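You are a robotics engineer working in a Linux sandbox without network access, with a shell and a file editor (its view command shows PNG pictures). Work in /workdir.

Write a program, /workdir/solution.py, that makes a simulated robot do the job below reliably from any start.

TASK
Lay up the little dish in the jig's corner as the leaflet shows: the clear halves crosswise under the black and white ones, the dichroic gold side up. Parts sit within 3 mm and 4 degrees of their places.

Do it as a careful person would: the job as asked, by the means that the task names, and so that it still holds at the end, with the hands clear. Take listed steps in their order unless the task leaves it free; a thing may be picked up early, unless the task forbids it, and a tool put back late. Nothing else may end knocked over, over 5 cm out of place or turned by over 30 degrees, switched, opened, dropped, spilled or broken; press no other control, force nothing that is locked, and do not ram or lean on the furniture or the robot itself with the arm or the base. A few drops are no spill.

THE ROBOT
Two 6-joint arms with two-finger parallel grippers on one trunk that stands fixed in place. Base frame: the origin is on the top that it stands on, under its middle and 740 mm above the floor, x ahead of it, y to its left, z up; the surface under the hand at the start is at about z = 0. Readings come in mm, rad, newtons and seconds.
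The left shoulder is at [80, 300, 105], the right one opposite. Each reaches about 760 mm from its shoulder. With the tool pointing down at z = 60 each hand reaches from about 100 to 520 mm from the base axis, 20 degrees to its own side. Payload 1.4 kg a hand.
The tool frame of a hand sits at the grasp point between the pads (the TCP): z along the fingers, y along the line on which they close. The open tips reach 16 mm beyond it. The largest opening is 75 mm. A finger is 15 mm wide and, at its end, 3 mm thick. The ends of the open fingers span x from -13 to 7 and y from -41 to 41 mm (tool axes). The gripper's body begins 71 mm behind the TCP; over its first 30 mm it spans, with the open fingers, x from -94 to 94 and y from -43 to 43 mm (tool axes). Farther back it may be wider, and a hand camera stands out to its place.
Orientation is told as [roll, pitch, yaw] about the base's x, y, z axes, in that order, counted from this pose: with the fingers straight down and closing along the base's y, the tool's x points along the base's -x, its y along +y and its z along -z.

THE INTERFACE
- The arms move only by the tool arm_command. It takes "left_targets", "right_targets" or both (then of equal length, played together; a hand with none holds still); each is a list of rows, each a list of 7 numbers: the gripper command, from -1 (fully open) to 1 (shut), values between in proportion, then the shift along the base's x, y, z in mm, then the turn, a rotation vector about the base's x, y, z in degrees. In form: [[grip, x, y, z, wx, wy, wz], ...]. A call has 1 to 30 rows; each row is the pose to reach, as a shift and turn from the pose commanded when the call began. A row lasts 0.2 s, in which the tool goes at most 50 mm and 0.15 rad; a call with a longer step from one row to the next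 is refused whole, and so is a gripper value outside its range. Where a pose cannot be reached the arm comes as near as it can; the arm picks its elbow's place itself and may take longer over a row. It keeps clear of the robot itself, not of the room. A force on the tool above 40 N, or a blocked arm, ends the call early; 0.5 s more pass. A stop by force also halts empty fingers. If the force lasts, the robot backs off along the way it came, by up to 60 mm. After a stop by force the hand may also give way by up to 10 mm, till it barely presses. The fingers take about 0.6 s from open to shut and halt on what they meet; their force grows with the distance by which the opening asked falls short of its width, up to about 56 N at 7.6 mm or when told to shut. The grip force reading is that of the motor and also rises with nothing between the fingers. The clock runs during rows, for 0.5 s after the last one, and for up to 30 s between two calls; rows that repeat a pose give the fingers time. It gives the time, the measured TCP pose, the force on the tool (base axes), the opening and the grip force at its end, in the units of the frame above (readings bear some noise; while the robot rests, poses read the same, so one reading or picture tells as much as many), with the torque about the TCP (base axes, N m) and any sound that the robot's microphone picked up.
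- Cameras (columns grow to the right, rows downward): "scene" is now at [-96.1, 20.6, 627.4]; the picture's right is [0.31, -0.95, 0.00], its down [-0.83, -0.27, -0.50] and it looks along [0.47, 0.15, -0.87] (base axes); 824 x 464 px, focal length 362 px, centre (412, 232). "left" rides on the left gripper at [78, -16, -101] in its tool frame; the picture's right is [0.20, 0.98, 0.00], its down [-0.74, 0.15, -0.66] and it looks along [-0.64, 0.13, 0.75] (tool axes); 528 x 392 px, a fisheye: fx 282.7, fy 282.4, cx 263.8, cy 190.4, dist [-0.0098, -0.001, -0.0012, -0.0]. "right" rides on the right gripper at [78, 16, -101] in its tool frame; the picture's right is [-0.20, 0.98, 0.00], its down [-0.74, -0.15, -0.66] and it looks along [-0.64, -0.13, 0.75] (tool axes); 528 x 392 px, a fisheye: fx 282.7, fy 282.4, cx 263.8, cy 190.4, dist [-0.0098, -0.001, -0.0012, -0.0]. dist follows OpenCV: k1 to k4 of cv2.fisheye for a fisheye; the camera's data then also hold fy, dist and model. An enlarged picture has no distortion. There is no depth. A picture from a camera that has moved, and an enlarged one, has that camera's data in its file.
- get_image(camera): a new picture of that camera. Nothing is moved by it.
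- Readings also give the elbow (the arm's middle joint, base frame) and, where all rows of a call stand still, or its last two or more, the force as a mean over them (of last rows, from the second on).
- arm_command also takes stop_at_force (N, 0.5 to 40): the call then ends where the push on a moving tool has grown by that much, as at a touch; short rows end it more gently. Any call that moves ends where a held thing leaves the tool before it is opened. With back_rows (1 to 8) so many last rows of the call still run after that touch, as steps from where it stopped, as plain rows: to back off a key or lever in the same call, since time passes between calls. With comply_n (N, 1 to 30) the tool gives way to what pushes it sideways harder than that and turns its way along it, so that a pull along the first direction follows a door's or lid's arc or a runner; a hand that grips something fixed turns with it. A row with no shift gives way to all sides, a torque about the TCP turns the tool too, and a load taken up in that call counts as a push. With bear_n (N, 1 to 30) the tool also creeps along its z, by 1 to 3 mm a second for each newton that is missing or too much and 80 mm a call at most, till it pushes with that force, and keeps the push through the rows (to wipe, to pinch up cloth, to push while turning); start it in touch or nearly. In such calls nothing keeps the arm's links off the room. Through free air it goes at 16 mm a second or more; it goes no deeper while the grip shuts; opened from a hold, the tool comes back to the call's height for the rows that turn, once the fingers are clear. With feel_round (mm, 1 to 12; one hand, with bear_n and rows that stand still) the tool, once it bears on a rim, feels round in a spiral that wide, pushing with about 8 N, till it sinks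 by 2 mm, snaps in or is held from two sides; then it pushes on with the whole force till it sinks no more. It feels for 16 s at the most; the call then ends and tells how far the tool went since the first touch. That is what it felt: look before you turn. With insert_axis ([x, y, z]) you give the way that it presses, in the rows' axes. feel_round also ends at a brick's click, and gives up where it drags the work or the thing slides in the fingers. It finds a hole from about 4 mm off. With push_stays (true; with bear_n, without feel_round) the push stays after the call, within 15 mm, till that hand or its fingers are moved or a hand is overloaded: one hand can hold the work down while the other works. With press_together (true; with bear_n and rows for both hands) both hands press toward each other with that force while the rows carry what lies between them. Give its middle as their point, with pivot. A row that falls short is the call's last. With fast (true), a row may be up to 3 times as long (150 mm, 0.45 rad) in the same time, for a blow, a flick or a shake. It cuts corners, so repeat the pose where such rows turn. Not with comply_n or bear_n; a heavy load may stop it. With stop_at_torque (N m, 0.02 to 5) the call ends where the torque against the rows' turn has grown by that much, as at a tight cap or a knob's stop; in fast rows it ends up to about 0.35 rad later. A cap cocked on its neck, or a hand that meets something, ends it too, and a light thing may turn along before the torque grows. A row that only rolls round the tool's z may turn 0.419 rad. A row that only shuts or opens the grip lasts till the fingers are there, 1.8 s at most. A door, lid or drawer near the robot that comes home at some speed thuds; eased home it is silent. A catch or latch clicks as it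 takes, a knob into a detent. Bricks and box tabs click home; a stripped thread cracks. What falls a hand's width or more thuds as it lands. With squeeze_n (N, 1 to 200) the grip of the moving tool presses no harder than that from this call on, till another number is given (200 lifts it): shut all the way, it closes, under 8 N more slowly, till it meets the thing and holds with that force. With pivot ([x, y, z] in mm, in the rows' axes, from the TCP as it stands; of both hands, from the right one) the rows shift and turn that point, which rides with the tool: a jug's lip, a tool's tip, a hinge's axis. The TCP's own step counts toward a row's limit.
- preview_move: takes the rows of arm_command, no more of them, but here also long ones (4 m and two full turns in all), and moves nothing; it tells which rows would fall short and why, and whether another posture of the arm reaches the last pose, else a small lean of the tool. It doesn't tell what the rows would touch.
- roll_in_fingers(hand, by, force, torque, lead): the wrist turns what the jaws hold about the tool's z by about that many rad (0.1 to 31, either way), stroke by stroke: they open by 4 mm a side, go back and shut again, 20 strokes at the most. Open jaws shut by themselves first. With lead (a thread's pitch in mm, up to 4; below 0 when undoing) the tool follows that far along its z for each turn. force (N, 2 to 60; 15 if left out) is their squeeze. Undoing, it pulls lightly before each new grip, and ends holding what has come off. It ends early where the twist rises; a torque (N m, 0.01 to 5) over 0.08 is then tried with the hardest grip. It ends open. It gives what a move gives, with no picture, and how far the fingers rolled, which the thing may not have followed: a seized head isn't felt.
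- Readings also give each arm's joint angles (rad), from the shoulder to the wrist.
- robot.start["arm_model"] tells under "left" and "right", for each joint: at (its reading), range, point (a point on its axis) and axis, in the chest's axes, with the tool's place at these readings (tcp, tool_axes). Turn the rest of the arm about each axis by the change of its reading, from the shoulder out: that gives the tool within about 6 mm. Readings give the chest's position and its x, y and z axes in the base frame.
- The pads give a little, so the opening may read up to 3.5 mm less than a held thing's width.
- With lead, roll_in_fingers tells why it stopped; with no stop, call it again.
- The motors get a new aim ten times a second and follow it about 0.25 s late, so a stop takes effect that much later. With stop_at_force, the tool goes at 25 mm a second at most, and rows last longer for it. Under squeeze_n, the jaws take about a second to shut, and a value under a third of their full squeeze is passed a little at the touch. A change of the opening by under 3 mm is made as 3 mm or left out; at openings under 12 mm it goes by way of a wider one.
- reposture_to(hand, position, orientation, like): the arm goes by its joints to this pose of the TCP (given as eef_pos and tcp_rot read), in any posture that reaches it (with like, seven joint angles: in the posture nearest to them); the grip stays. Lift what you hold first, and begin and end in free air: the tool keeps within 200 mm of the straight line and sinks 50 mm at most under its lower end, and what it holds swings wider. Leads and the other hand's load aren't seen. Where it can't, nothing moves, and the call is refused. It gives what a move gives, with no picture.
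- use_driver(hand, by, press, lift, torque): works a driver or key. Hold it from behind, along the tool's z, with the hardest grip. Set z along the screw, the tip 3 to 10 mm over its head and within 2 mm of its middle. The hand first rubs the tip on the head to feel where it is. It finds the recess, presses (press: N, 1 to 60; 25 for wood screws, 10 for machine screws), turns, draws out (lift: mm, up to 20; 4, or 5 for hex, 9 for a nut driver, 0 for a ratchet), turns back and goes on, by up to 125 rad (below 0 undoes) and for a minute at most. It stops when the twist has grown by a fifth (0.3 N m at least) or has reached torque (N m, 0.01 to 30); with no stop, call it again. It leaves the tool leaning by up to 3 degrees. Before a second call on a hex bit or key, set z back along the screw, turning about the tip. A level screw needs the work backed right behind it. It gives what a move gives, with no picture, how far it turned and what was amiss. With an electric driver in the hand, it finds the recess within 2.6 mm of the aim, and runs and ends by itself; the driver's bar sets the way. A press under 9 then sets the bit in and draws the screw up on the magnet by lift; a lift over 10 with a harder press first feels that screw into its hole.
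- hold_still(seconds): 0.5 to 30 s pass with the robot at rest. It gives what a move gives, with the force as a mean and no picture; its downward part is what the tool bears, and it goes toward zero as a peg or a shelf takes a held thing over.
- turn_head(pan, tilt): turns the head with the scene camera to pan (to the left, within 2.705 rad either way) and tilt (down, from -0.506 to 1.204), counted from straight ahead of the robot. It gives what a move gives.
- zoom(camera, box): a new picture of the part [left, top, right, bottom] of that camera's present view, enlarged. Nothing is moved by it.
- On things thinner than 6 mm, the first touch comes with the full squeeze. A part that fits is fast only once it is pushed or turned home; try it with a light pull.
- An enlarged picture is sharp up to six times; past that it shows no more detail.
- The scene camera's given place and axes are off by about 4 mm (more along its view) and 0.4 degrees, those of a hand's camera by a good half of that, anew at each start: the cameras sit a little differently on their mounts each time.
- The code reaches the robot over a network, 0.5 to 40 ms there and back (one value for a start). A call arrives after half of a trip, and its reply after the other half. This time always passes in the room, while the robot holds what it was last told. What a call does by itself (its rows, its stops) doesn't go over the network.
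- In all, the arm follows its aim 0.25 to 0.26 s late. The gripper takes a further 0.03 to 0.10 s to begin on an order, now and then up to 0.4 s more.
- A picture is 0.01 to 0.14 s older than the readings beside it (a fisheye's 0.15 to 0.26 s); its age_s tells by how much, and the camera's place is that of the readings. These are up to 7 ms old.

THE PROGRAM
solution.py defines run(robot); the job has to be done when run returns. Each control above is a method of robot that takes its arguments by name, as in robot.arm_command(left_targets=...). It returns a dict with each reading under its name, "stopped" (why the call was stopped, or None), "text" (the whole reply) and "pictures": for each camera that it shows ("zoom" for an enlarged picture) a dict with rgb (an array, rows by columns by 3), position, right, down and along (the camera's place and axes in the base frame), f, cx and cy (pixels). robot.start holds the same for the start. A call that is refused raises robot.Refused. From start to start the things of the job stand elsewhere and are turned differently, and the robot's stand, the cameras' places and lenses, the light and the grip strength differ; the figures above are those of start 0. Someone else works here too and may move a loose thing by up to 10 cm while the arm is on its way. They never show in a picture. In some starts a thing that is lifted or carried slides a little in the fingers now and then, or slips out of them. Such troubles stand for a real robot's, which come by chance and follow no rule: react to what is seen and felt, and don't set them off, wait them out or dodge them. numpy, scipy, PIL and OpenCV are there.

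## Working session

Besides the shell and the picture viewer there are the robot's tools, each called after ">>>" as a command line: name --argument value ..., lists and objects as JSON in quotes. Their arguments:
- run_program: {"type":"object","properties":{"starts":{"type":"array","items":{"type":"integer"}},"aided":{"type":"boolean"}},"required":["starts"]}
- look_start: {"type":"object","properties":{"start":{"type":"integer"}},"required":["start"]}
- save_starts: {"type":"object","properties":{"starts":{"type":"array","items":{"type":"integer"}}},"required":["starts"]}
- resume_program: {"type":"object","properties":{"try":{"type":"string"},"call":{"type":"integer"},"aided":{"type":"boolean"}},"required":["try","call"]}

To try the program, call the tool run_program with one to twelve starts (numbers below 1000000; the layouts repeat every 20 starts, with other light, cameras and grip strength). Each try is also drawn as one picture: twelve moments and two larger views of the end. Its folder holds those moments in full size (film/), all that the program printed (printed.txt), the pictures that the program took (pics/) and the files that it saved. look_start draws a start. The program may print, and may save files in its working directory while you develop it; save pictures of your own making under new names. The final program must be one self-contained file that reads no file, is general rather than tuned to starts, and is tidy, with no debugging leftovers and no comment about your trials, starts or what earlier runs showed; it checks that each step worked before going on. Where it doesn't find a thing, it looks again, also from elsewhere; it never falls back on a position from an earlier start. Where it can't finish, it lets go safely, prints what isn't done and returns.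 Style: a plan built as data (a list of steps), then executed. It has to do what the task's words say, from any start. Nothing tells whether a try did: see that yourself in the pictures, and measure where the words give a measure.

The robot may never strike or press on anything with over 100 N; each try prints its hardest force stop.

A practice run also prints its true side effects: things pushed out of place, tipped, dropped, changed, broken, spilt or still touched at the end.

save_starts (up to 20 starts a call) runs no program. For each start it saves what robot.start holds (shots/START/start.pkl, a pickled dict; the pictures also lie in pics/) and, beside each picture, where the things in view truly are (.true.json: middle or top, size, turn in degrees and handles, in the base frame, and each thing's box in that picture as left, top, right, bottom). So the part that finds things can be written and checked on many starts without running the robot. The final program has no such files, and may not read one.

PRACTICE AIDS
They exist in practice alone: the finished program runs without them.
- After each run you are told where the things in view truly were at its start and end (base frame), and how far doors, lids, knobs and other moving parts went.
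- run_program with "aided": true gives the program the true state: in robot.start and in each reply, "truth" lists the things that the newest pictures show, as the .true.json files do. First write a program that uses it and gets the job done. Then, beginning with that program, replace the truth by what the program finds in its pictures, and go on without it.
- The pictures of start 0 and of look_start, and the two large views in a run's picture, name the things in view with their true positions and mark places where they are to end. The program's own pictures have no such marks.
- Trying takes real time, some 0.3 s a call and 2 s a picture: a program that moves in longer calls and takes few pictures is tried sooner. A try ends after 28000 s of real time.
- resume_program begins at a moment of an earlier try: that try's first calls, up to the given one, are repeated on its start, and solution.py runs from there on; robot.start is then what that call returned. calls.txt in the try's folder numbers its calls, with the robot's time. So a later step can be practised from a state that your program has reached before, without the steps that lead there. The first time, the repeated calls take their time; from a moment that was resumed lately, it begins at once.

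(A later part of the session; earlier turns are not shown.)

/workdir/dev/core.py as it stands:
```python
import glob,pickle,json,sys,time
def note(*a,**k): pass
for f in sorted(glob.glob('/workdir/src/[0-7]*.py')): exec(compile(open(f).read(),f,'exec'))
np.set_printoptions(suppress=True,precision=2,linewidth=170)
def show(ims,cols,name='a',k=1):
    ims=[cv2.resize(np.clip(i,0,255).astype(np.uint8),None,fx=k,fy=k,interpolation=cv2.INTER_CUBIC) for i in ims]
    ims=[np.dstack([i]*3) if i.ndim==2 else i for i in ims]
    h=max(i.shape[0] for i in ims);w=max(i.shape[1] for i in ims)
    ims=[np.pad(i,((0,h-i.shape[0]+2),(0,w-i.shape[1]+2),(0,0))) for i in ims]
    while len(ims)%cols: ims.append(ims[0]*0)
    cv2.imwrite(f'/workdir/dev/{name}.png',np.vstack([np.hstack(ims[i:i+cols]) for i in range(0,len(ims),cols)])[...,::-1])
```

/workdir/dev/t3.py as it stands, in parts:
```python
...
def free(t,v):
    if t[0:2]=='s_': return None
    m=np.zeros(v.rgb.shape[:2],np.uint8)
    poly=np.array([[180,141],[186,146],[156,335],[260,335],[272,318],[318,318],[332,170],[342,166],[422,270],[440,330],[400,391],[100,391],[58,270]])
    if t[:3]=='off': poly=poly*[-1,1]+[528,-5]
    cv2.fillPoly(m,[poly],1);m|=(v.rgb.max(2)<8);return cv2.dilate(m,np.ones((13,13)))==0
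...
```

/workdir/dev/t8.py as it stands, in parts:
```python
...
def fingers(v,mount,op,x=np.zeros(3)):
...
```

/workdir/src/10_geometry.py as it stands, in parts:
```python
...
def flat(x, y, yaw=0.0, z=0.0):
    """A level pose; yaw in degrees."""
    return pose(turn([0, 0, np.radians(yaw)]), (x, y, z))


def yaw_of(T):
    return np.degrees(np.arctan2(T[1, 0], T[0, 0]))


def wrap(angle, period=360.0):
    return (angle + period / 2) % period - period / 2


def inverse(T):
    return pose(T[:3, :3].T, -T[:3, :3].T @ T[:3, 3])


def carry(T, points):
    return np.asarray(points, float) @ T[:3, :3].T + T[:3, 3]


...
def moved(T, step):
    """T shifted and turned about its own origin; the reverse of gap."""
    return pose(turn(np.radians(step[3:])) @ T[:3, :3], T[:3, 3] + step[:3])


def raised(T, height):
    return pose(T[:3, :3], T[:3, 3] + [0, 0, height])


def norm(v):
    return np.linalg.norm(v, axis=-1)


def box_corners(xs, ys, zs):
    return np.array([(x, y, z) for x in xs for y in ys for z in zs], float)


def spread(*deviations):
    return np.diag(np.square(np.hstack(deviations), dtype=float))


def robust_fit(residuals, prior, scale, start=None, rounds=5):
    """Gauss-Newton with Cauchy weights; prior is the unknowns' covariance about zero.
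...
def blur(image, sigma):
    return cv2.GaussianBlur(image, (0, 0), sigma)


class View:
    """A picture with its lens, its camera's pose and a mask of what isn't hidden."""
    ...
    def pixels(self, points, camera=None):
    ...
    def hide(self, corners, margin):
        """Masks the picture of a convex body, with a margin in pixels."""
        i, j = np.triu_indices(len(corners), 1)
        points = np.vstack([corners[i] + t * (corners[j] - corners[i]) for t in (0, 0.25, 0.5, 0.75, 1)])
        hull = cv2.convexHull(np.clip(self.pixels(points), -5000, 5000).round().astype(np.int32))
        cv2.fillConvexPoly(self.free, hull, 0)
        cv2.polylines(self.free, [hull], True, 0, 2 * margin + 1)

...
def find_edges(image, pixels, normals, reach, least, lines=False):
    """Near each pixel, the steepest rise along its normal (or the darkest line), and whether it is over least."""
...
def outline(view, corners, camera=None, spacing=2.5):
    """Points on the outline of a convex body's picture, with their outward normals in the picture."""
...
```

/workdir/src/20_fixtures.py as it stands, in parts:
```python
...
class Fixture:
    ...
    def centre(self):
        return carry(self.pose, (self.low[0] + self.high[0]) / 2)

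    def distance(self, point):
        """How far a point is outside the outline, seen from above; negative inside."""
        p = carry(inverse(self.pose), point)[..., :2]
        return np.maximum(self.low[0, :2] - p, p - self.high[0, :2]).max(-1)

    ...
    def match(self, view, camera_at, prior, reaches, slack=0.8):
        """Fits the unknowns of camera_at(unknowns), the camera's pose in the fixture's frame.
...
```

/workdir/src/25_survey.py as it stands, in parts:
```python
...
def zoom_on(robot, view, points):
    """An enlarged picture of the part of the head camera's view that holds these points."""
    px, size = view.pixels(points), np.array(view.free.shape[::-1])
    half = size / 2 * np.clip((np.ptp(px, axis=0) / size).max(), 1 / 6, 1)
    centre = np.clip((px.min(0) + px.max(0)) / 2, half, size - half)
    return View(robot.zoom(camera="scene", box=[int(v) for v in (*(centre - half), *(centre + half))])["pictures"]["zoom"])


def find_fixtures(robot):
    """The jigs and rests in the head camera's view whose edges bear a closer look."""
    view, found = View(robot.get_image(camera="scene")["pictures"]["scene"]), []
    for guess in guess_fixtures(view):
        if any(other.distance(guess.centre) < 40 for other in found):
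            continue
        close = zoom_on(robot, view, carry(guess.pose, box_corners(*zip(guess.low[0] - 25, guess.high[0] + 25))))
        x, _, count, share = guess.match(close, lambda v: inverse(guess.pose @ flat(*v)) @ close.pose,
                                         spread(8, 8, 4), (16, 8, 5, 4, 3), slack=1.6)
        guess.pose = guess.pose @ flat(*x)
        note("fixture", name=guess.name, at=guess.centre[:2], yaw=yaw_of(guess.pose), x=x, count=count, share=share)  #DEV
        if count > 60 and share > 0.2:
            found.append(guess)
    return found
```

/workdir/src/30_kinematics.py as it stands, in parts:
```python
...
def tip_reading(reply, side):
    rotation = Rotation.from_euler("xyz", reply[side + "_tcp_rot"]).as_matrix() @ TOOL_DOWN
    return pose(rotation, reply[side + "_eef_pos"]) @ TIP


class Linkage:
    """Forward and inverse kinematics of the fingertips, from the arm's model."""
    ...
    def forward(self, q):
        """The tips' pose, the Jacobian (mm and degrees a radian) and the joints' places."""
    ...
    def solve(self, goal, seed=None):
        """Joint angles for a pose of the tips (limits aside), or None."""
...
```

```bash
cd /workdir && python3 - <<'E'
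p='/workdir/src/25_survey.py';s=open(p).read()
s=s.replace('''        if any(other.distance(guess.centre) < 40 for other in found):
            continue
''','''        alike = sum(other.name == guess.name for other in found)
        if alike == (1 if guess.name == "jig" else 2) or not all(40 < f.distance(guess.centre) < 700 for f in found):
            continue
''').replace('count > 60 and share > 0.2','count > 100 and share > 0.3')
open(p,'w').write(s)
E
cat > src/40_arm.py <<'E'
# ---------------------------------------------------------------- an arm, steered by its own camera

FRICTION = np.radians([0.13, 0.38, 0.22, 0.16, 0.19, 0.16])  # how far each joint's aim has to lead it
FINGER = [(0, (-5.3, 5.6), 2.8), (-18, (-21.2, 6.4), 5.4), (-71, (-71, 8), 24)]  # sections: z, x span, thickness
PAD_OVERHANG = 1.6  # the fingers touch this much before their seen ends do
PALM = box_corners((-95, 11), (-65, 65), (-82, -126))
LOST = spread([15] * 3, [4] * 3)  # the doubt about a pose that only the readings tell
TRAVEL_HEIGHT = 52.0


class Trouble(Exception):
    """A step didn't work."""


def finger(opening, side, sections):
    return np.vstack([box_corners(xs, (side * opening / 2, side * (opening / 2 + thickness)), (z - PAD_OVERHANG,))
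                      for z, xs, thickness in sections])


def pointing_down(x, y, z, yaw):
    """Fingertips at a place; at yaw 0 they close along y and the camera is on the robot's side."""
    return flat(x, y, yaw, z) @ pose(TOOL_DOWN)


class Arm:
    """Poses are those of the fingertips in the base frame: the readings, corrected by the last picture."""

    def __init__(self, robot, side):
        self.robot, self.side, self.linkage = robot, side, Linkage(robot.start, side)
        self.reply, self.joints, self.grip = robot.start, self.linkage.home, -1.0
        self.lead, self.bias, self.doubt = np.zeros(6), np.zeros(6), LOST
        self.mount = inverse(self.linkage.tip) @ View(robot.start["pictures"][side]).pose
        self.mount_known, self.landmark, self.parked = False, None, False

    @property
    def pose(self):
        return self.linkage.forward(self.joints + self.bias)[0]

    @property
    def opening(self):
        return self.reply[self.side + "_opening"]

    def _command(self, rows, **options):
        rows = [[float(v) for v in (self.grip, *row)] for row in rows]
        self.reply = self.robot.arm_command(**{self.side + "_targets": rows}, **options)
        joints = self.linkage.solve(tip_reading(self.reply, self.side), np.array(self.reply[self.side + "_joint angles"])[JOINTS])
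        note("move", side=self.side, last=np.array(rows[-1]), n=len(rows), stopped=self.reply["stopped"], reply=self.reply)  #DEV
        self.joints = self.joints if joints is None else joints

    def follow(self, path):
        """Plays poses as rows, each joint's aim leading by its friction. Returns whether nothing stopped it."""
        def aim(q, lead):
            return self.linkage.forward(q - self.bias + lead)[0] @ inverse(TIP)

        before, start = self.joints, self.pose
        q, lead, rows = self.joints + self.bias, self.lead, []
        origin = aim(q, lead)
        for goal in path:
            following = self.linkage.solve(goal, q)
            if following is None:
                raise Trouble("out of reach")
            lead = np.where(np.abs(following - q) > 7e-4, FRICTION * np.sign(following - q), lead)
            q = following
            rows.append(gap(aim(q, lead), origin))
        self._command(rows + rows[-1:])
        stuck = np.abs(self.joints - before) < 7e-4
        self.lead = np.clip(lead + stuck * (q - self.bias - self.joints), -FRICTION, FRICTION)
        way = gap(self.pose, start)
        way = norm(way[:3]) + 2 * norm(way[3:])
        self.doubt = self.doubt + spread([0.8 + 0.025 * way] * 3, [0.15 + 0.005 * way] * 3)
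        return not self.reply["stopped"]

    def _line(self, goal, stride):
        """Poses on a straight line to goal that keeps off the arm's base, the wrist turning as its joints can."""
        start, q = self.pose, self.joints + self.bias
        end = self.linkage.solve(goal)
        if end is None:
            raise Trouble("out of reach")
        n = int(np.ceil(max(norm(goal[:3, 3] - start[:3, 3]) / stride, np.abs(end - q).sum() / 0.16,
                            norm(gap(goal, start)[3:]) / 6, 0.5)))
        path = []
        for t in np.arange(1, n + 1) / n:
            T = self.linkage.forward(q + t * (end - q))[0]
            out = start[:3, 3] + t * (goal[:3, 3] - start[:3, 3]) - self.linkage.base
            out[:2] *= max(1, min(190, norm((T[:3, 3] - self.linkage.base)[:2])) / norm(out[:2]))
            path.append(pose(T[:3, :3], self.linkage.base + out))
        return path

    def go(self, goal, within=1.0, tries=3, stride=20.0):
        """Moves straight to goal, then corrects by the readings. Returns whether nothing stopped it."""
        self.parked = False
        for k in range(tries):
            miss = gap(goal, self.pose)
            if k and norm(miss[:3]) < within and norm(miss[3:]) < 0.7 * within:
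                break
            path = self._line(goal, stride)
            while len(path) > 24:
                if not self.follow(path[:20]):
                    return False
                path = self._line(goal, stride)
            if not self.follow(path):
                return False
        return True

    def rise(self, height):
        if self.pose[2, 3] < height - 4:
            self.go(raised(self.pose, height - self.pose[2, 3]), tries=1, stride=12)

    def travel(self, goal, within=2.0):
        """Goes to goal by way of a safe height."""
        height = max(TRAVEL_HEIGHT, min(self.pose[2, 3], goal[2, 3]))
        self.rise(height)
        return self.go(raised(goal, max(0, height - goal[2, 3])), within)

    def park(self):
        if not self.parked:
            outward = np.sign(self.linkage.base[1])
            self.rise(100)
            self.go(pointing_down(*(self.linkage.base[:2] + (215, 45 * outward)), 125, 0), 8, stride=30)
            self.parked = True

    def set_grip(self, opening, **options):
        self.grip = float(np.clip(1 - opening / 37.5, -1, 1))
        self._command(np.zeros((3, 6)), **options)

    def picture(self):
        """The hand camera's view, with the hand masked."""
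        view = View(self.robot.get_image(camera=self.side)["pictures"][self.side])
        if not self.mount_known and self.opening > 70:
            self._find_mount(view)
        tips = self.pose
        view.pose = tips @ self.mount
        for side in (-1, 1):
            for sections in (FINGER[:2], FINGER[1:]):
                view.hide(carry(tips, finger(self.opening, side, sections)), 4)
        view.hide(carry(tips, PALM), 4)
        return view

    def _find_mount(self, view):
        """Measures where the camera really sits, from the outline of the open fingers."""
        image, shift = blur(view.rgb[..., 2], 0.6), np.zeros(3)
        for reach in (16, 10, 5, 3, 2):
            sides = [outline(view, finger(self.opening, side, FINGER[:2]) + shift, self.mount, 1.2) for side in (-1, 1)]
            points, normals = (np.vstack(v) for v in zip(*sides))
            points, keep = points - shift, points[:, 2] - shift[2] > FINGER[1][0]
            found, ok = find_edges(image, view.pixels(points + shift, self.mount), normals, reach, 10)
            ok &= keep
            shift, misses, _ = robust_fit(lambda v: ((view.pixels(points + v, self.mount) - found) * normals).sum(1)[ok],
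                                          spread(4, 4, 4), reach / 8, shift)
        share = (np.abs(misses) < 0.6).sum() / keep.sum()
        note("mount", side=self.side, shift=shift, share=share)  #DEV
        if share > 0.6:
            self.mount, self.mount_known = pose(position=-shift) @ self.mount, True

    def look(self, fixture, cover=()):
        """Takes a picture and corrects the arm's pose by the fixture's edges; cover holds bodies to ignore."""
        view, tips = self.picture(), self.pose
        clear = view.free.copy()
        for corners in cover:
            view.hide(corners, 5)
        if fixture is not self.landmark:
            self.doubt = self.doubt + LOST
        near = np.trace(self.doubt[:3, :3]) < 40
        attempts = [(self.doubt, (14, 8, 4, 3, 3))] * int(near) + [(self.doubt + near * LOST, (40, 30, 20, 12, 6, 4, 3, 3))]
        for prior, reaches in attempts:
            step, doubt, count, share = fixture.match(
                view, lambda v: inverse(fixture.pose) @ moved(tips, v) @ self.mount, prior, reaches)
            q = self.linkage.solve(moved(tips, step), self.joints + self.bias)
            note("look", side=self.side, name=fixture.name, step=step, sd=np.sqrt(np.diag(doubt)), count=count, share=share, tips=moved(tips, step), mount=self.mount, fixture=fixture.pose, opening=self.opening, cover=cover)  #DEV
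            if count > 50 and share > 0.3 and q is not None:
                self.bias, self.doubt, self.landmark = q - self.joints, doubt, fixture
                view.pose, view.free = self.pose @ self.mount, clear
                return view
        raise Trouble(f"the {self.side} hand can't make out the {fixture.name}")


E
cat > dev/hook.py <<'E'
import pickle, time, traceback
NOTES=[];PICS=[0];QUIET={'move'}
np.set_printoptions(suppress=True,precision=1,linewidth=200)
def note(tag,**k):
    if 'reply' in k: k['reply']={a:b for a,b in k['reply'].items() if a not in('pictures','text','arm_model')}
    k['call']=PICS[0];NOTES.append((tag,k))
    if tag not in QUIET or k.get('stopped'):
        print(PICS[0],tag,*[f"{a}={b:.2f}" if isinstance(b,float) else f"{a}={b}" for a,b in k.items() if a not in('call','reply','cover') and not(isinstance(b,np.ndarray) and b.ndim>1)])
class Counting:
    def __init__(s,r): s.r=r;s.start=r.start;s.Refused=r.Refused;s.truth=[]
    def __getattr__(s,n):
        f=getattr(s.r,n)
        def g(**k):
            out=f(**k);PICS[0]+=1
            if out.get('truth'): s.truth=out['truth'];NOTES.append(('truth',dict(call=PICS[0],things=out['truth'])))
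            return out
        return g
_run=run
def run(robot):
    try: _run(Counting(robot))
    except Exception: traceback.print_exc(file=__import__('sys').stdout)
    pickle.dump(NOTES,open('notes.pkl','wb'))
E
cat > build.py <<'E'
import glob,sys
mode=sys.argv[1] if len(sys.argv)>1 else 'dev'
s=''.join(open(f).read().rstrip('\n')+'\n\n\n' for f in sorted(glob.glob('/workdir/src/[0-7]*.py'))).rstrip('\n')+'\n'
if mode=='final': s=''.join(l for l in s.splitlines(True) if not l.rstrip().endswith('#DEV'))
else: s+='\n'+(open(mode).read() if mode!='dev' else '')+'\n'+open('/workdir/dev/hook.py').read()
compile(s,'solution.py','exec');open('/workdir/solution.py','w').write(s);print(len(s.splitlines()),'lines')
E
cat > dev/x1.py <<'E'
def run(robot):
    arms={s:Arm(robot,s) for s in('left','right')}
    for a in arms.values(): a.park();a.picture()
    F=find_fixtures(robot);jig=F[0];J=jig.pose
    rests=sorted(F[1:],key=lambda f:-f.centre[1])
    for f in rests:
        if wrap(yaw_of(f.pose))>0: f.pose=f.pose@flat(0,0,180)
    def steer(a,fx,goal,tol,tag,cover=lambda:(),n=6):
        for k in range(n):
            a.go(goal,0.6,2);r=gap(goal,a.pose);a.look(fx,cover());m=gap(goal,a.pose)
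            note('steer',what=tag,k=k,read=r[:3],miss=m)
            if norm(m[:3])<tol and norm(m[3:])<1: break
    DOWN=pose(TOOL_DOWN)
    placed=[]
    jobs=[('clear',0,(0,0,90),(100,50,3),(50,-25,0,12),(4,-9)),('clear',0,(-90,0,90),(100,50,3),(50,-75,0,12),(4,-9)),
          ('black',0,(90,0,90),(100,50,3),(25,-50,90,15),(9,-4)),('white',1,(-100,0,90),(100,50,3),(75,-50,90,15),(9,-4)),
          ('broad',1,(-18,30,0),(42,12,3),(25,-14,0,18),None),('slim',1,(-18,-30,0),(42,6,3),(25,-88,0,18),None),
          ('oblong',1,(52,30,0),(27,21,3),(25,-41,0,18),None),('square',1,(52,-30,0),(14,14,3),(25,-68,0,18),None),
          ('pebble',1,(108,30,0),(16,16,9),(75,-25,0,18),None),('pebble',1,(108,-30,0),(16,16,9),(75,-75,0,18),None)]
    for name,ri,at,size,to,off in jobs:
        R=rests[ri];P=R.pose@flat(*at,19);D=flat(*(off or (0,0)))@flat(*to);D=J@D
        box=box_corners((-size[0]/2,size[0]/2),(-size[1]/2,size[1]/2),(0,size[2]))
        opts=[]
        for a in arms.values():
            for y1 in(0,180):
                for y2 in (0,180):
                    g1,g2=P@flat(0,0,y1)@DOWN,D@flat(0,0,y2)@DOWN
                    opts.append((min(a.linkage.room(raised(g,h)) for g in(g1,g2) for h in(0,35)),a,g1,g2))
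        room,a,g1,g2=max(opts,key=lambda o:o[0]);note('job',name=name,side=a.side,room=room)
        if room<0: continue
        for b in arms.values():
            if b is not a: b.park()
        a.rise(52);a.set_grip(75)
        a.travel(raised(g1,70));a.look(R)
        a.set_grip(min(75,size[1]+20))
        steer(a,R,raised(g1,20),2,'hover');steer(a,R,g1,.8,'pick')
        a.set_grip(0,squeeze_n=15);a.set_grip(0);note('grip',opening=a.opening,force=a.reply[a.side+'_finger_force']);a.look(R)
        held=inverse(g1)@P;cover=lambda:placed+[carry(a.pose@held,box*1.1)]
        a.rise(52);a.look(R,cover())
        a.travel(raised(g2,40));a.look(jig,cover())
        steer(a,jig,raised(g2,10),1.5,'over',cover);steer(a,jig,raised(g2,3),.6,'low',cover)
        a.go(raised(g2,.3),tries=1);a.look(jig,cover());note('down',miss=gap(g2,a.pose),opening=a.opening)
        a.set_grip(size[1]+6);note('open',opening=a.opening);a.look(jig,cover())
        placed.append(carry(D,box))
        a.go(raised(g2,22),tries=1,stride=8);a.look(jig,placed)
        if off:
            fin=J@flat(*to)
            for axis in ((1,0) if to[2]==0 else (0,1)):
                half=(50,25)[axis if to[2]==0 else 1-axis];d=J[:3,:3]@np.array([(1,0,0),(0,-1,0)][axis])
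                opts=[]
                for b in arms.values():
                    for y in(0,180):
                        g=pose(fin[:3,:3],fin[:3,3]+d*(half+3.2))@flat(0,0,y-to[2]+(90,0)[axis])@DOWN
                        opts.append((min(b.linkage.room(raised(g,35)),.1)+.02*(b is a),b,g))
                _,b,g=max(opts,key=lambda o:o[0])
                if b is not a: a.park();a=b
                a.rise(45);a.set_grip(1.5)
                s=pose(g[:3,:3],g[:3,3]+d*(abs(off[axis])+7))
                a.travel(raised(s,30));a.look(jig,placed)
                steer(a,jig,raised(s,10),2,'behind',lambda:placed);steer(a,jig,raised(s,.5),.8,'low',lambda:placed)
                e=raised(pose(g[:3,:3],g[:3,3]-d*2.5),.5)
                a.go(e,tries=1,stride=3);a.look(jig,placed);note('pushed',miss=gap(g,a.pose),along=float(gap(g,a.pose)[:3]@d),opening=a.opening,F=np.array(a.reply[a.side+'_contact_force']))
                a.go(raised(pose(g[:3,:3],g[:3,3]+d*6),3),tries=1,stride=4);a.rise(40);a.look(jig,placed)
            placed[-1]=carry(fin,box)
        v=View(robot.get_image(camera='scene')['pictures']['scene']) if name=='clear' else None
        if v: a.park();zoom_on(robot,v,carry(J,box_corners((-25,140),(-140,25),(12,))))
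    for a in arms.values(): a.park()
    v=View(robot.get_image(camera='scene')['pictures']['scene']);zoom_on(robot,v,carry(J,box_corners((-25,140),(-140,25),(12,))))
E
python3 build.py dev/x1.py
```

```text
752 lines
```

>>> run_program --starts '[15]' --aided true

```text
start 15: the program ran to its end; ended at 681 s after 744 calls; force stops 0; side effects: none; picture: runs/007_start15/film.png
truly, at the start (base frame, mm): clear glass half middle [299.0, 339.0, 21.0], turned -117.0 degrees; clear glass half middle [258.0, 259.0, 21.0], turned -117.0 degrees; black glass half middle [218.0, 179.0, 21.0], turned -117.0 degrees; white glass half middle [234.0, -157.0, 21.0], turned -99.0 degrees; broad dichroic bar middle [250.0, -243.0, 21.0], turned -99.0 degrees; slim dichroic bar middle [191.0, -234.0, 21.0], turned -99.0 degrees; dichroic oblong middle [239.0, -312.0, 21.0], turned -99.0 degrees; little dichroic square middle [180.0, -303.0, 21.0], turned -99.0 degrees; turquoise frit pebble middle [231.0, -368.0, 23.0], turned -99.0 degrees; ribbed sheet rest middle [258.0, 259.0, 10.0], turned -117.0 degrees; ribbed offcut rest middle [218.0, -256.0, 10.0], turned -99.0 degrees; sealed aqua frit jar middle [630.0, -420.0, 48.0], turned -102.0 degrees; lay-up leaflet middle [545.0, -4.0, 133.0], turned -85.0 degrees; sealed ivory frit jar middle [660.0, -520.0, 48.0], turned -82.0 degrees
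truly, at the end (base frame, mm): clear glass half middle [315.0, -26.0, 17.0], turned 178.0 degrees; clear glass half middle [347.0, 38.0, 18.0], turned -156.0 degrees; black glass half middle [328.0, -18.0, 20.0], turned -90.0 degrees; white glass half middle [321.0, -53.0, 20.0], turned -88.0 degrees; broad dichroic bar middle [250.0, -243.0, 21.0], turned -99.0 degrees; slim dichroic bar middle [301.0, 30.0, 21.0], turned -90.0 degrees; dichroic oblong middle [350.0, 26.0, 22.0], turned 92.0 degrees; little dichroic square middle [323.0, 28.0, 22.0], turned 88.0 degrees; turquoise frit pebble middle [361.0, -33.0, 29.0], turned 93.0 degrees; turquoise frit pebble middle [317.0, -24.0, 28.0], turned 94.0 degrees; ribbed sheet rest middle [258.0, 259.0, 10.0], turned -117.0 degrees; ribbed offcut rest middle [218.0, -256.0, 10.0], turned -99.0 degrees; sealed aqua frit jar middle [630.0, -420.0, 48.0], turned -102.0 degrees; lay-up leaflet middle [545.0, -4.0, 133.0], turned -85.0 degrees; sealed ivory frit jar middle [660.0, -520.0, 48.0], turned -82.0 degrees
right name=jig step=[ 4.8 -8.5  2.5 -0.3 -0.  -0.1] sd=[0.5 0.2 0.2 0.2 0.3 0.1] count=235 share=0.73 opening=14.40
710 look side=right name=jig step=[ 0.1 -0.1 -0.9  0.  -0.   0.2] sd=[0.2 0.1 0.2 0.1 0.2 0.1] count=209 share=0.72 opening=14.40
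710 steer what=over k=0 read=[ 1.1 -0.1  1.2] miss=[ 1.1 -0.   2.  -0.1 -0.4  0.1]
713 look side=right name=jig step=[-0.7  0.8  0.3  0.1  0.1  0.1] sd=[0.2 0.1 0.2 0.1 0.2 0.1] count=206 share=0.68 opening=14.40
713 steer what=over k=1 read=[-1.5  0.4 -1.3] miss=[-0.7 -0.4 -1.6 -0.1  0.3  0.1]
716 look side=right name=jig step=[-0.  -0.3 -0.1  0.   0.1 -0. ] sd=[0.2 0.1 0.2 0.1 0.2 0.1] count=207 share=0.69 opening=14.40
716 steer what=over k=2 read=[-0.5 -0.2  1.2] miss=[-0.5  0.2  1.3  0.1  0.   0.1]
719 look side=right name=jig step=[ 0.7 -0.8  0.5 -0.  -0.  -0.1] sd=[0.2 0.1 0.2 0.1 0.2 0.1] count=215 share=0.72 opening=14.40
719 steer what=low k=0 read=[ 0.7  0.1 -1.8] miss=[ 0.   0.9 -2.3  0.3  0.1  0. ]
722 look side=right name=jig step=[-0.5  0.8  0.1 -0.1 -0.1  0.2] sd=[0.2 0.1 0.2 0.1 0.2 0.1] count=218 share=0.74 opening=14.40
722 steer what=low k=1 read=[-0.5  1.7 -2.1] miss=[ 0.   0.9 -2.2  0.2  0.1  0. ]
725 look side=right name=jig step=[ 0.3 -0.3  0.2 -0.  -0.   0. ] sd=[0.2 0.1 0.2 0.1 0.2 0.1] count=219 share=0.74 opening=14.40
725 steer what=low k=2 read=[ 0.3  0.6 -1.9] miss=[ 0.1  0.9 -2.2  0.2  0.2  0. ]
728 look side=right name=jig step=[-0.2  0.2  0.2 -0.  -0.  -0. ] sd=[0.2 0.1 0.2 0.1 0.2 0.1] count=211 share=0.71 opening=14.40
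728 steer what=low k=3 read=[-0.2  1.1 -2. ] miss=[ 0.   0.9 -2.2  0.2  0.1 -0. ]
731 look side=right name=jig step=[-0.3 -0.1  0.1 -0.  -0.   0. ] sd=[0.2 0.1 0.2 0.1 0.2 0.1] count=216 share=0.74 opening=14.40
731 steer what=low k=4 read=[-0.3  0.8 -2.1] miss=[-0.1  0.9 -2.2 -0.2  0.3  0.1]
734 look side=right name=jig step=[ 0.1 -0.2  0.3 -0.  -0.  -0. ] sd=[0.2 0.1 0.2 0.1 0.2 0.1] count=207 share=0.70 opening=14.40
734 steer what=low k=5 read=[ 0.   0.7 -2. ] miss=[-0.1  0.9 -2.2  0.3 -0.1  0.1]
736 look side=right name=jig step=[ 0.6 -0.6  0.4  0.  -0.  -0.1] sd=[0.2 0.1 0.2 0.1 0.2 0.1] count=208 share=0.71 opening=14.40
736 down miss=[ 0.   0.9 -5.1  0.1  0.2  0. ] opening=14.40
737 open opening=21.60
738 look side=right name=jig step=[-0.1 -0.   0.  -0.   0.  -0. ] sd=[0.2 0.1 0.1 0.1 0.2 0.1] count=183 share=0.63 opening=21.60
740 look side=right name=jig step=[ 0.2 -2.  -1.4 -0.2  0.  -0.1] sd=[0.2 0.1 0.2 0.1 0.2 0.1] count=210 share=0.78 opening=21.60
```

```bash
cd /workdir && grep -v " look " runs/007_start15/printed.txt | head -120 | cut -c1-150
```

```text
3 mount side=left shift=[ 0.1 -1.2 -4.4] share=0.92
5 mount side=right shift=[-0.5 -0.5  0.7] share=0.88
7 fixture name=jig at=[329.7 -10.3] yaw=-90.04 x=[ 0.3 -0.3 -0. ] count=409 share=0.74
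8 fixture name=rest at=[257.1 257.4] yaw=63.19 x=[-0.1 -1.2 -0.8] count=383 share=0.75
9 fixture name=rest at=[ 215.9 -257.6] yaw=80.85 x=[-1.6 -0.2  0.9] count=320 share=0.63
9 job name=clear side=left room=0.17
16 steer what=hover k=0 read=[-0.3  0.   1.6] miss=[-0.4  0.5  2.1 -0.2 -0.6  0.1]
19 steer what=hover k=1 read=[ 1.  -0.7  0.7] miss=[ 1.  -0.2  0.9 -0.2 -0.2 -0.2]
22 steer what=pick k=0 read=[-0.4 -0.2 -0.6] miss=[-1.1 -0.9 -0.7  0.3  0.3 -0. ]
25 steer what=pick k=1 read=[-0.6  0.5 -0.8] miss=[-0.8  0.2 -0.7  0.2  0.2 -0. ]
28 steer what=pick k=2 read=[ 0.   0.8 -0.1] miss=[ 0.   0.2 -0.  -0.1 -0.  -0.3]
30 grip opening=49.20 force=15.00
34 move side=left last=[   1.    94.1 -264.2    9.5    2.5   -0.   -63.7] n=23 stopped=stopped in row 21 (left hand): the held thing left the tool; th
38 steer what=over k=0 read=[-0.5 -0.1 -0.1] miss=[-0.3 -1.4 -0.7 -0.2 -0.   0.1]
41 steer what=over k=1 read=[ 0.9 -0.9  1.1] miss=[ 1.2 -1.2  1.5 -0.4 -0.2  0.3]
44 steer what=over k=2 read=[ 0.3 -0.5 -0.5] miss=[ 0.6  0.7 -0.9  0.2 -0.   0.1]
47 steer what=low k=0 read=[ 0.4  1.2 -1.9] miss=[-0.1  0.7 -1.9 -0.1 -0.   0.2]
50 steer what=low k=1 read=[0.3 0.1 0.1] miss=[ 0.7 -0.2  0.2 -0.  -0.   0.2]
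53 steer what=low k=2 read=[ 0.2  1.1 -0.2] miss=[ 0.7  1.3  0.2  0.3 -0.1  0.2]
56 steer what=low k=3 read=[-0.9  1.5 -1.7] miss=[-0.5  2.1 -1.7  0.4  0.1  0.3]
59 steer what=low k=4 read=[ 0.8 -0.2  1.3] miss=[ 0.5  0.2  0.7 -0.2 -0.3 -0. ]
62 steer what=low k=5 read=[ 0.2 -0.1 -0.1] miss=[ 0.4 -0.4  0.4 -0.2 -0.   0. ]
64 down miss=[-0.1  0.6 -2.3  0.1 -0.  -0. ] opening=0.00
65 open opening=56.00
76 steer what=behind k=0 read=[-0.6  0.2  0.4] miss=[-0.2  0.8  0.  -0.4 -0.1  0.2]
79 steer what=low k=0 read=[ 0.5 -0.3 -0.1] miss=[ 0.1 -1.3 -0.2 -0.1 -0.   0.1]
82 steer what=low k=1 read=[-0.4 -0.4  1.1] miss=[-0.6 -0.1  1.1 -0.3 -0.2 -0.2]
85 steer what=low k=2 read=[-0.4 -0.  -2.1] miss=[-0.  -0.7 -1.5  0.2  0.1 -0. ]
88 steer what=low k=3 read=[-0.5 -1.3  1.3] miss=[-0.7 -1.1  1.2 -0.3  0.1 -0. ]
91 steer what=low k=4 read=[-0.2  0.  -1.2] miss=[-0.5 -0.2 -1.7 -0.2  0.2 -0.2]
94 steer what=low k=5 read=[-1.8 -1.3  0.1] miss=[-0.6 -0.3  0.5 -0.2  0.2 -0.3]
96 pushed miss=[-2.   1.7 -0.6  0.1 -0.1  0.1] along=2.03 opening=2.00 F=[-1.1  1.   0.2]
107 steer what=behind k=0 read=[-0.  -0.9 -2.6] miss=[ 0.4 -0.2 -2.1 -0.   0.2 -0. ]
110 steer what=behind k=1 read=[ 0.  -0.9  0.1] miss=[-0.4 -1.  -0.4 -0.1  0.1 -0.2]
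113 steer what=low k=0 read=[ 0.1 -0.7 -0.3] miss=[ 0.4 -1.  -0.2 -0.1 -0.  -0.2]
116 steer what=low k=1 read=[ 0.8 -0.3 -0.2] miss=[ 0.6 -0.4 -0.3  0.1 -0.2 -0.3]
118 pushed miss=[-1.6 -2.1 -0.  -0.   0.1  0. ] along=2.14 opening=2.00 F=[-2.1 -2.5 -1.1]
125 job name=clear side=left room=0.27
133 steer what=hover k=0 read=[0.8 0.6 1.2] miss=[-0.1  2.   0.9  0.5 -0.1  0.4]
136 steer what=hover k=1 read=[-0.4  0.1 -0.5] miss=[-0.1 -0.1 -0.3  0.1  0.2 -0.1]
139 steer what=pick k=0 read=[ 0.4  0.3 -0.4] miss=[-0.  -0.3 -0.4  0.2 -0.  -0.1]
141 grip opening=49.20 force=15.80
151 steer what=over k=0 read=[ 0.1  0.9 -0.1] miss=[ 0.4 -0.2  0.2  0.  -0.  -0.1]
154 steer what=low k=0 read=[ 0.4 -0.4 -1.7] miss=[ 0.3 -0.4 -2.3  0.1  0.1 -0. ]
157 steer what=low k=1 read=[ 1.   0.2 -1.1] miss=[ 0.4 -0.4 -1.2 -0.1 -0.   0.1]
160 steer what=low k=2 read=[ 0.1 -0.5 -1. ] miss=[ 0.3 -0.3 -1.2 -0.1 -0.   0.1]
163 steer what=low k=3 read=[-0.  -0.3 -0.8] miss=[ 0.3 -0.2 -1.2 -0.1 -0.   0.1]
166 steer what=low k=4 read=[ 0.5  0.2 -1.1] miss=[ 0.3 -0.2 -1.2 -0.1  0.1  0.1]
169 steer what=low k=5 read=[ 0.  -0.3 -1.4] miss=[ 0.2 -0.  -1.2 -0.2 -0.1 -0. ]
171 down miss=[ 0.1  0.  -4.2  0.2  0.4  0. ] opening=49.20
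172 open opening=56.00
183 steer what=behind k=0 read=[-0.2  0.2  0.6] miss=[-0.4 -0.4 -0.2  0.   0.1 -0.1]
186 steer what=low k=0 read=[-1.7 -0.7 -0.6] miss=[-1.5 -0.1  0.1 -0.2  0.2  0.2]
189 steer what=low k=1 read=[ 0.3 -0.4 -0.2] miss=[-0.5 -0.9 -0.4 -0.2  0.2 -0. ]
192 steer what=low k=2 read=[-0.6 -0.2 -0.9] miss=[ 0.2  0.2 -0.7 -0.   0.1  0. ]
194 pushed miss=[-1.3  1.6 -0.6  0.2  0.1  0. ] along=1.31 opening=2.00 F=[-1.1  3.1  0.2]
204 steer what=behind k=0 read=[ 0.3 -0.   0.4] miss=[ 1.9 -1.7  1.1 -0.1 -0.2  0. ]
207 steer what=behind k=1 read=[1.1 1.  1.5] miss=[-1.  -0.3  1.3 -0.1  0.  -0.4]
210 steer what=low k=0 read=[-1.   1.  -0.3] miss=[-0.9  0.2 -0.1  0.2  0.1 -0.1]
212 steer what=low k=1 read=[ 0.5  0.1 -0.1] miss=[ 0.5  0.5 -0.1  0.1  0.   0.1]
214 pushed miss=[ 0.3  1.3 -1.   0.4  0.4  0.3] along=-1.26 opening=1.80 F=[ 1.9 -3.  -0.2]
222 job name=black side=left room=0.25
229 steer what=hover k=0 read=[-0.1  0.2  0.4] miss=[-1.4  0.6 -0.3 -0.5 -0.3  0.1]
232 steer what=pick k=0 read=[-1.1 -0.6  0.1] miss=[-0.8 -0.2  0.2  0.2  0.2  0.6]
235 steer what=pick k=1 read=[-0.4  0.3 -1.1] miss=[-0.3  0.7 -1.3  0.2  0.   0.1]
237 steer what=pick k=2 read=[ 0.  -0.1  0.3] miss=[-0.2 -0.4 -0.1 -0.  -0.3 -0.3]
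239 grip opening=49.60 force=9.70
249 steer what=over k=0 read=[-0.  -0.9  0.5] miss=[ 0.9 -1.2  0.2  0.3 -0.1  0.6]
252 steer what=over k=1 read=[ 0.  -2.   0.7] miss=[ 0.  -1.9  1.  -0.3 -0.1  0. ]
255 steer what=over k=2 read=[-0.5 -0.6  1.1] miss=[-0.9 -0.7  0.7 -0.1 -0.1 -0.1]
258 steer what=low k=0 read=[-0.2  1.3 -4.3] miss=[-1.1 -0.4 -4.8  0.4  0.5 -0.1]
261 steer what=low k=1 read=[-0.9  0.1 -3.9] miss=[-1.1 -0.4 -4.7  0.3  0.4 -0.1]
264 steer what=low k=2 read=[-0.4  0.  -3.7] miss=[-1.  -0.4 -4.5  0.   0.4 -0.1]
267 steer what=low k=3 read=[-0.9 -0.1 -4.1] miss=[-1.1 -0.5 -4.4  0.   0.4 -0. ]
270 steer what=low k=4 read=[-0.6 -0.2 -3.6] miss=[-0.9 -0.4 -4.4  0.1  0.2  0.1]
273 steer what=low k=5 read=[-0.8  0.  -3.9] miss=[-1.  -0.4 -4.4  0.1  0.2  0.1]
275 down miss=[-0.9 -0.3 -7.4  0.1  0.2  0.1] opening=49.60
276 open opening=55.60
289 steer what=behind k=0 read=[ 0.3 -0.1  0.5] miss=[ 0.9 -0.5  0.2  0.3 -0.2 -0. ]
292 steer what=low k=0 read=[ 0.6 -1.1 -3.9] miss=[ 0.9 -1.1 -5.2  0.1 -0.2  0.1]
295 steer what=low k=1 read=[ 0.6 -1.1 -4.5] miss=[ 0.8 -1.1 -5.   0.1 -0.3  0.1]
298 steer what=low k=2 read=[ 0.9 -1.1 -4.3] miss=[ 0.8 -1.1 -5.   0.1 -0.3 -0. ]
301 steer what=low k=3 read=[ 0.5 -0.7 -4.2] miss=[ 0.7 -1.1 -5.   0.3 -0.2 -0.2]
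304 steer what=low k=4 read=[ 1.  -0.9 -4.6] miss=[ 0.7 -1.  -4.9  0.3 -0.2 -0.1]
307 steer what=low k=5 read=[ 1.7  0.1 -3.8] miss=[ 0.8 -1.  -4.9  0.2 -0.3 -0.1]
309 pushed miss=[ 0.6 15.  -5.6  3.5  0.5 -0.2] along=-15.00 opening=1.80 F=[-2.5  0.7 21. ]
320 steer what=behind k=0 read=[-2.   0.8 -1.4] miss=[-0.8  1.8 -1.3  0.2  0.3  0.3]
323 steer what=behind k=1 read=[-0.2  0.3  0.3] miss=[-0.4  0.9 -0.1 -0.2  0.   0. ]
326 steer what=low k=0 read=[-0.   0.4  0.5] miss=[-1.  -0.8  0.4  0.   0.2  0. ]
329 steer what=low k=1 read=[-1.   0.7 -1.5] miss=[-0.3  0.9 -1.2  0.1 -0.1 -0.3]
331 steer what=low k=2 read=[0.  0.4 0.3] miss=[-0.5  0.5  0.1  0.3  0.1  0.1]
333 pushed miss=[ 2.2 -0.7 -1.2 -0.3 -0.6  0.3] along=-2.16 opening=1.80 F=[-3.3  2.2  0.7]
336 job name=white side=right room=0.29
345 steer what=hover k=0 read=[1.4 0.1 1.2] miss=[ 0.4  0.  -0.2  0.2 -1.1 -0.1]
348 steer what=hover k=1 read=[ 0.8 -0.3  1.2] miss=[ 1.2  0.1  1.7  0.  -0.7  0. ]
351 steer what=hover k=2 read=[ 0.7 -0.3  2.2] miss=[-0.1 -0.6  0.8  0.  -0.2 -0.1]
354 steer what=pick k=0 read=[-0.   0.7 -1.1] miss=[ 2.3  0.5  0.4  0.1  0.5 -0.1]
357 steer what=pick k=1 read=[-0.7  0.1 -0.1] miss=[-1.  -0.  -0.2 -0.3  0.1  0. ]
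360 steer what=pick k=2 read=[-0.3  0.5  0.7] miss=[-0.4  0.4  0.4  0.1 -0.3  0.1]
362 grip opening=49.40 force=14.40
370 steer what=over k=0 read=[-0.3  0.1 -0.5] miss=[ 0.6 -1.5 -0.9  0.4  0.1 -0. ]
372 steer what=over k=1 read=[ 0.1  0.4 -0.3] miss=[-0.2  0.2 -0.   0.3  0.   0.2]
375 steer what=low k=0 read=[ 0.7 -0.8 -2.6] miss=[-0.4  0.5 -3.3 -0.3  0.1 -0. ]
378 steer what=low k=1 read=[-0.2  0.4 -2.9] miss=[-0.3  0.5 -3.3 -0.3  0.1  0.2]
381 steer what=low k=2 read=[ 0.   0.4 -2.8] miss=[-0.3  0.5 -3.3 -0.2 -0.   0.1]
384 steer what=low k=3 read=[-0.4  0.4 -3. ] miss=[-0.3  0.5 -3.3 -0.1  0.1  0.1]
387 steer what=low k=4 read=[-0.2  0.1 -3.3] miss=[-0.4  0.5 -3.3  0.  -0.  -0. ]
390 steer what=low k=5 read=[-0.3  0.3 -2.9] miss=[-0.4  0.4 -3.2 -0.1  0.2 -0. ]
392 down miss=[-0.4  0.4 -6.  -0.5  0.3 -0. ] opening=49.40
393 open opening=56.00
404 steer what=behind k=0 read=[0.8 1.4 1.6] miss=[ 0.2  1.5  1.6  0.1 -0.5 -0.1]
407 steer what=behind k=1 read=[-0.  -1.  -1.4] miss=[-0.6 -0.4 -1.3 -0.2 -0.2 -0.1]
410 steer what=low k=0 read=[-1.1 -1.  -2.4] miss=[-1.1 -0.5 -3.2 -0.3  0.3  0.1]
413 steer what=low k=1 read=[-1.  -0.6 -2.9] miss=[-1.2 -0.5 -3.1 -0.4  0.4  0. ]
416 steer what=low k=2 read=[-0.7 -0.5 -2.7] miss=[-1.2 -0.5 -3.  -0.3  0.4  0.1]
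419 steer what=low k=3 read=[-1.  -0.5 -2.7] miss=[-1.2 -0.5 -3.  -0.1  0.3  0.1]
422 steer what=low k=4 read=[-0.9 -0.6 -2.6] miss=[-1.3 -0.5 -2.8 -0.2  0.2  0.1]
425 steer what=low k=5 read=[-1.1 -0.6 -2.5] miss=[-1.2 -0.5 -2.9 -0.3  0.2  0.1]
427 pushed miss=[-1.2 15.5 -3.3  2.6 -0.  -0.2] along=-15.45 opening=1.60 F=[ 1.5 -5.8 16.1]
439 steer what=behind k=0 read=[ 0.9 -0.1 -0.3] miss=[ 0.2 -0.1  0.1  0.  -0.4 -0. ]
```

View /workdir/runs/007_start15/film.png

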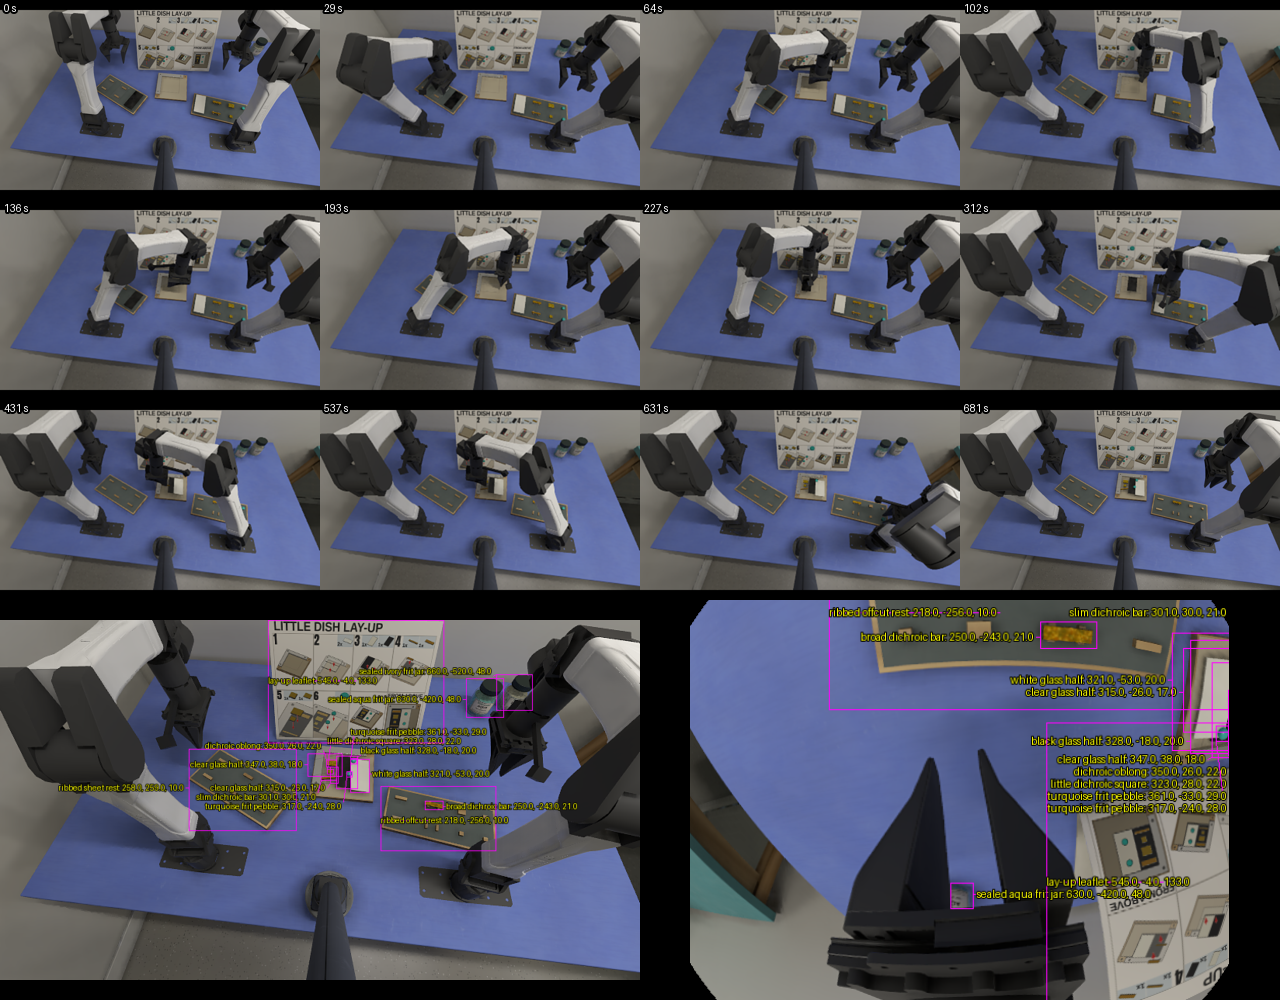

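```bash
cd /workdir && sed -n 28,36p runs/007_start15/calls.txt | cut -c1-200; python3 - <<'E'
import pickle
N=pickle.load(open('runs/007_start15/notes.pkl','rb'))
for t,k in N:
    if t=='move' and k['stopped']: print(k['call'],k['stopped'],k['reply']['left_eef_pos'],k['reply']['left_opening'])
    if t=='truth' and k['call'] in(31,33,35,67,120): print(k['call'],[(a['centre'],a['yaw'],a['tilt'],a['foot_top_z']) for a in k['things'] if 'clear' in a['name']])
E
ls runs/007_start15/pics | grep png | sed -n '8,30p' | tr '\n' ' '
cat > dev/p.py <<'E'
exec(open('/workdir/dev/core.py').read())
run=sys.argv[1];fs=glob.glob(f'/workdir/runs/{run}*/pics/*.png');num=lambda f:int(f.split('/')[-1].split('_')[0]);ims=[]
for c in sys.argv[2:]:
    f=min(fs,key=lambda f:abs(num(f)-int(c)-.1));im=cv2.imread(f)[...,::-1].copy()
    if im.shape[1]>600: im=cv2.resize(im,(696,392))[:,84:612].copy()
    im=np.clip(im*(150/np.percentile(im,85)),0,255).astype(np.uint8)
    cv2.putText(im,str(num(f)),(5,20),0,.7,(255,255,0),2);ims.append(im)
show(ims,min(3,len(ims)))
E
python3 dev/p.py 007 31 33 36 66 120 219
```

```text
28 25.3 s get_image
29 27.9 s arm_command
30 29.0 s arm_command
31 29.0 s get_image
32 30.3 s arm_command
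33 30.3 s get_image
34 36.2 s arm_command
35 36.2 s get_image
36 37.6 s arm_command
31 [([299.0, 339.0, 21.0], -117.0, 0, [19.0, 22.0]), ([258.0, 258.0, 21.0], -117.0, 1, [19.0, 23.0])]
33 [([299.0, 339.0, 21.0], -117.0, 0, [19.0, 22.0]), ([257.0, 258.0, 53.0], -117.0, 1, [51.0, 55.0])]
34 stopped in row 21 (left hand): the held thing left the tool; the commanded pose is now the measured one [344.4, 9.3, 80.5] 19.6
35 [([299.0, 339.0, 21.0], -117.0, 0, [19.0, 22.0]), ([345.0, 55.0, 19.0], -168.0, 0, [18.0, 21.0])]
67 [([299.0, 339.0, 21.0], -117.0, 0, [19.0, 22.0]), ([344.0, 56.0, 19.0], -172.0, 0, [18.0, 21.0])]
120 [([299.0, 339.0, 21.0], -117.0, 0, [19.0, 22.0]), ([349.0, 58.0, 19.0], -158.0, 0, [18.0, 21.0])]
009_zoom.png 010_zoom.png 014_left.png 019_left.png 022_left.png 025_left.png 029_left.png 032_left.png 036_left.png 038_left.png 041_left.png 044_left.png 047_left.png 051_left.png 054_left.png 057_left.png 061_left.png 064_left.png 067_left.png 071_left.png 073_left.png 075_left.png 077_left.png 
```

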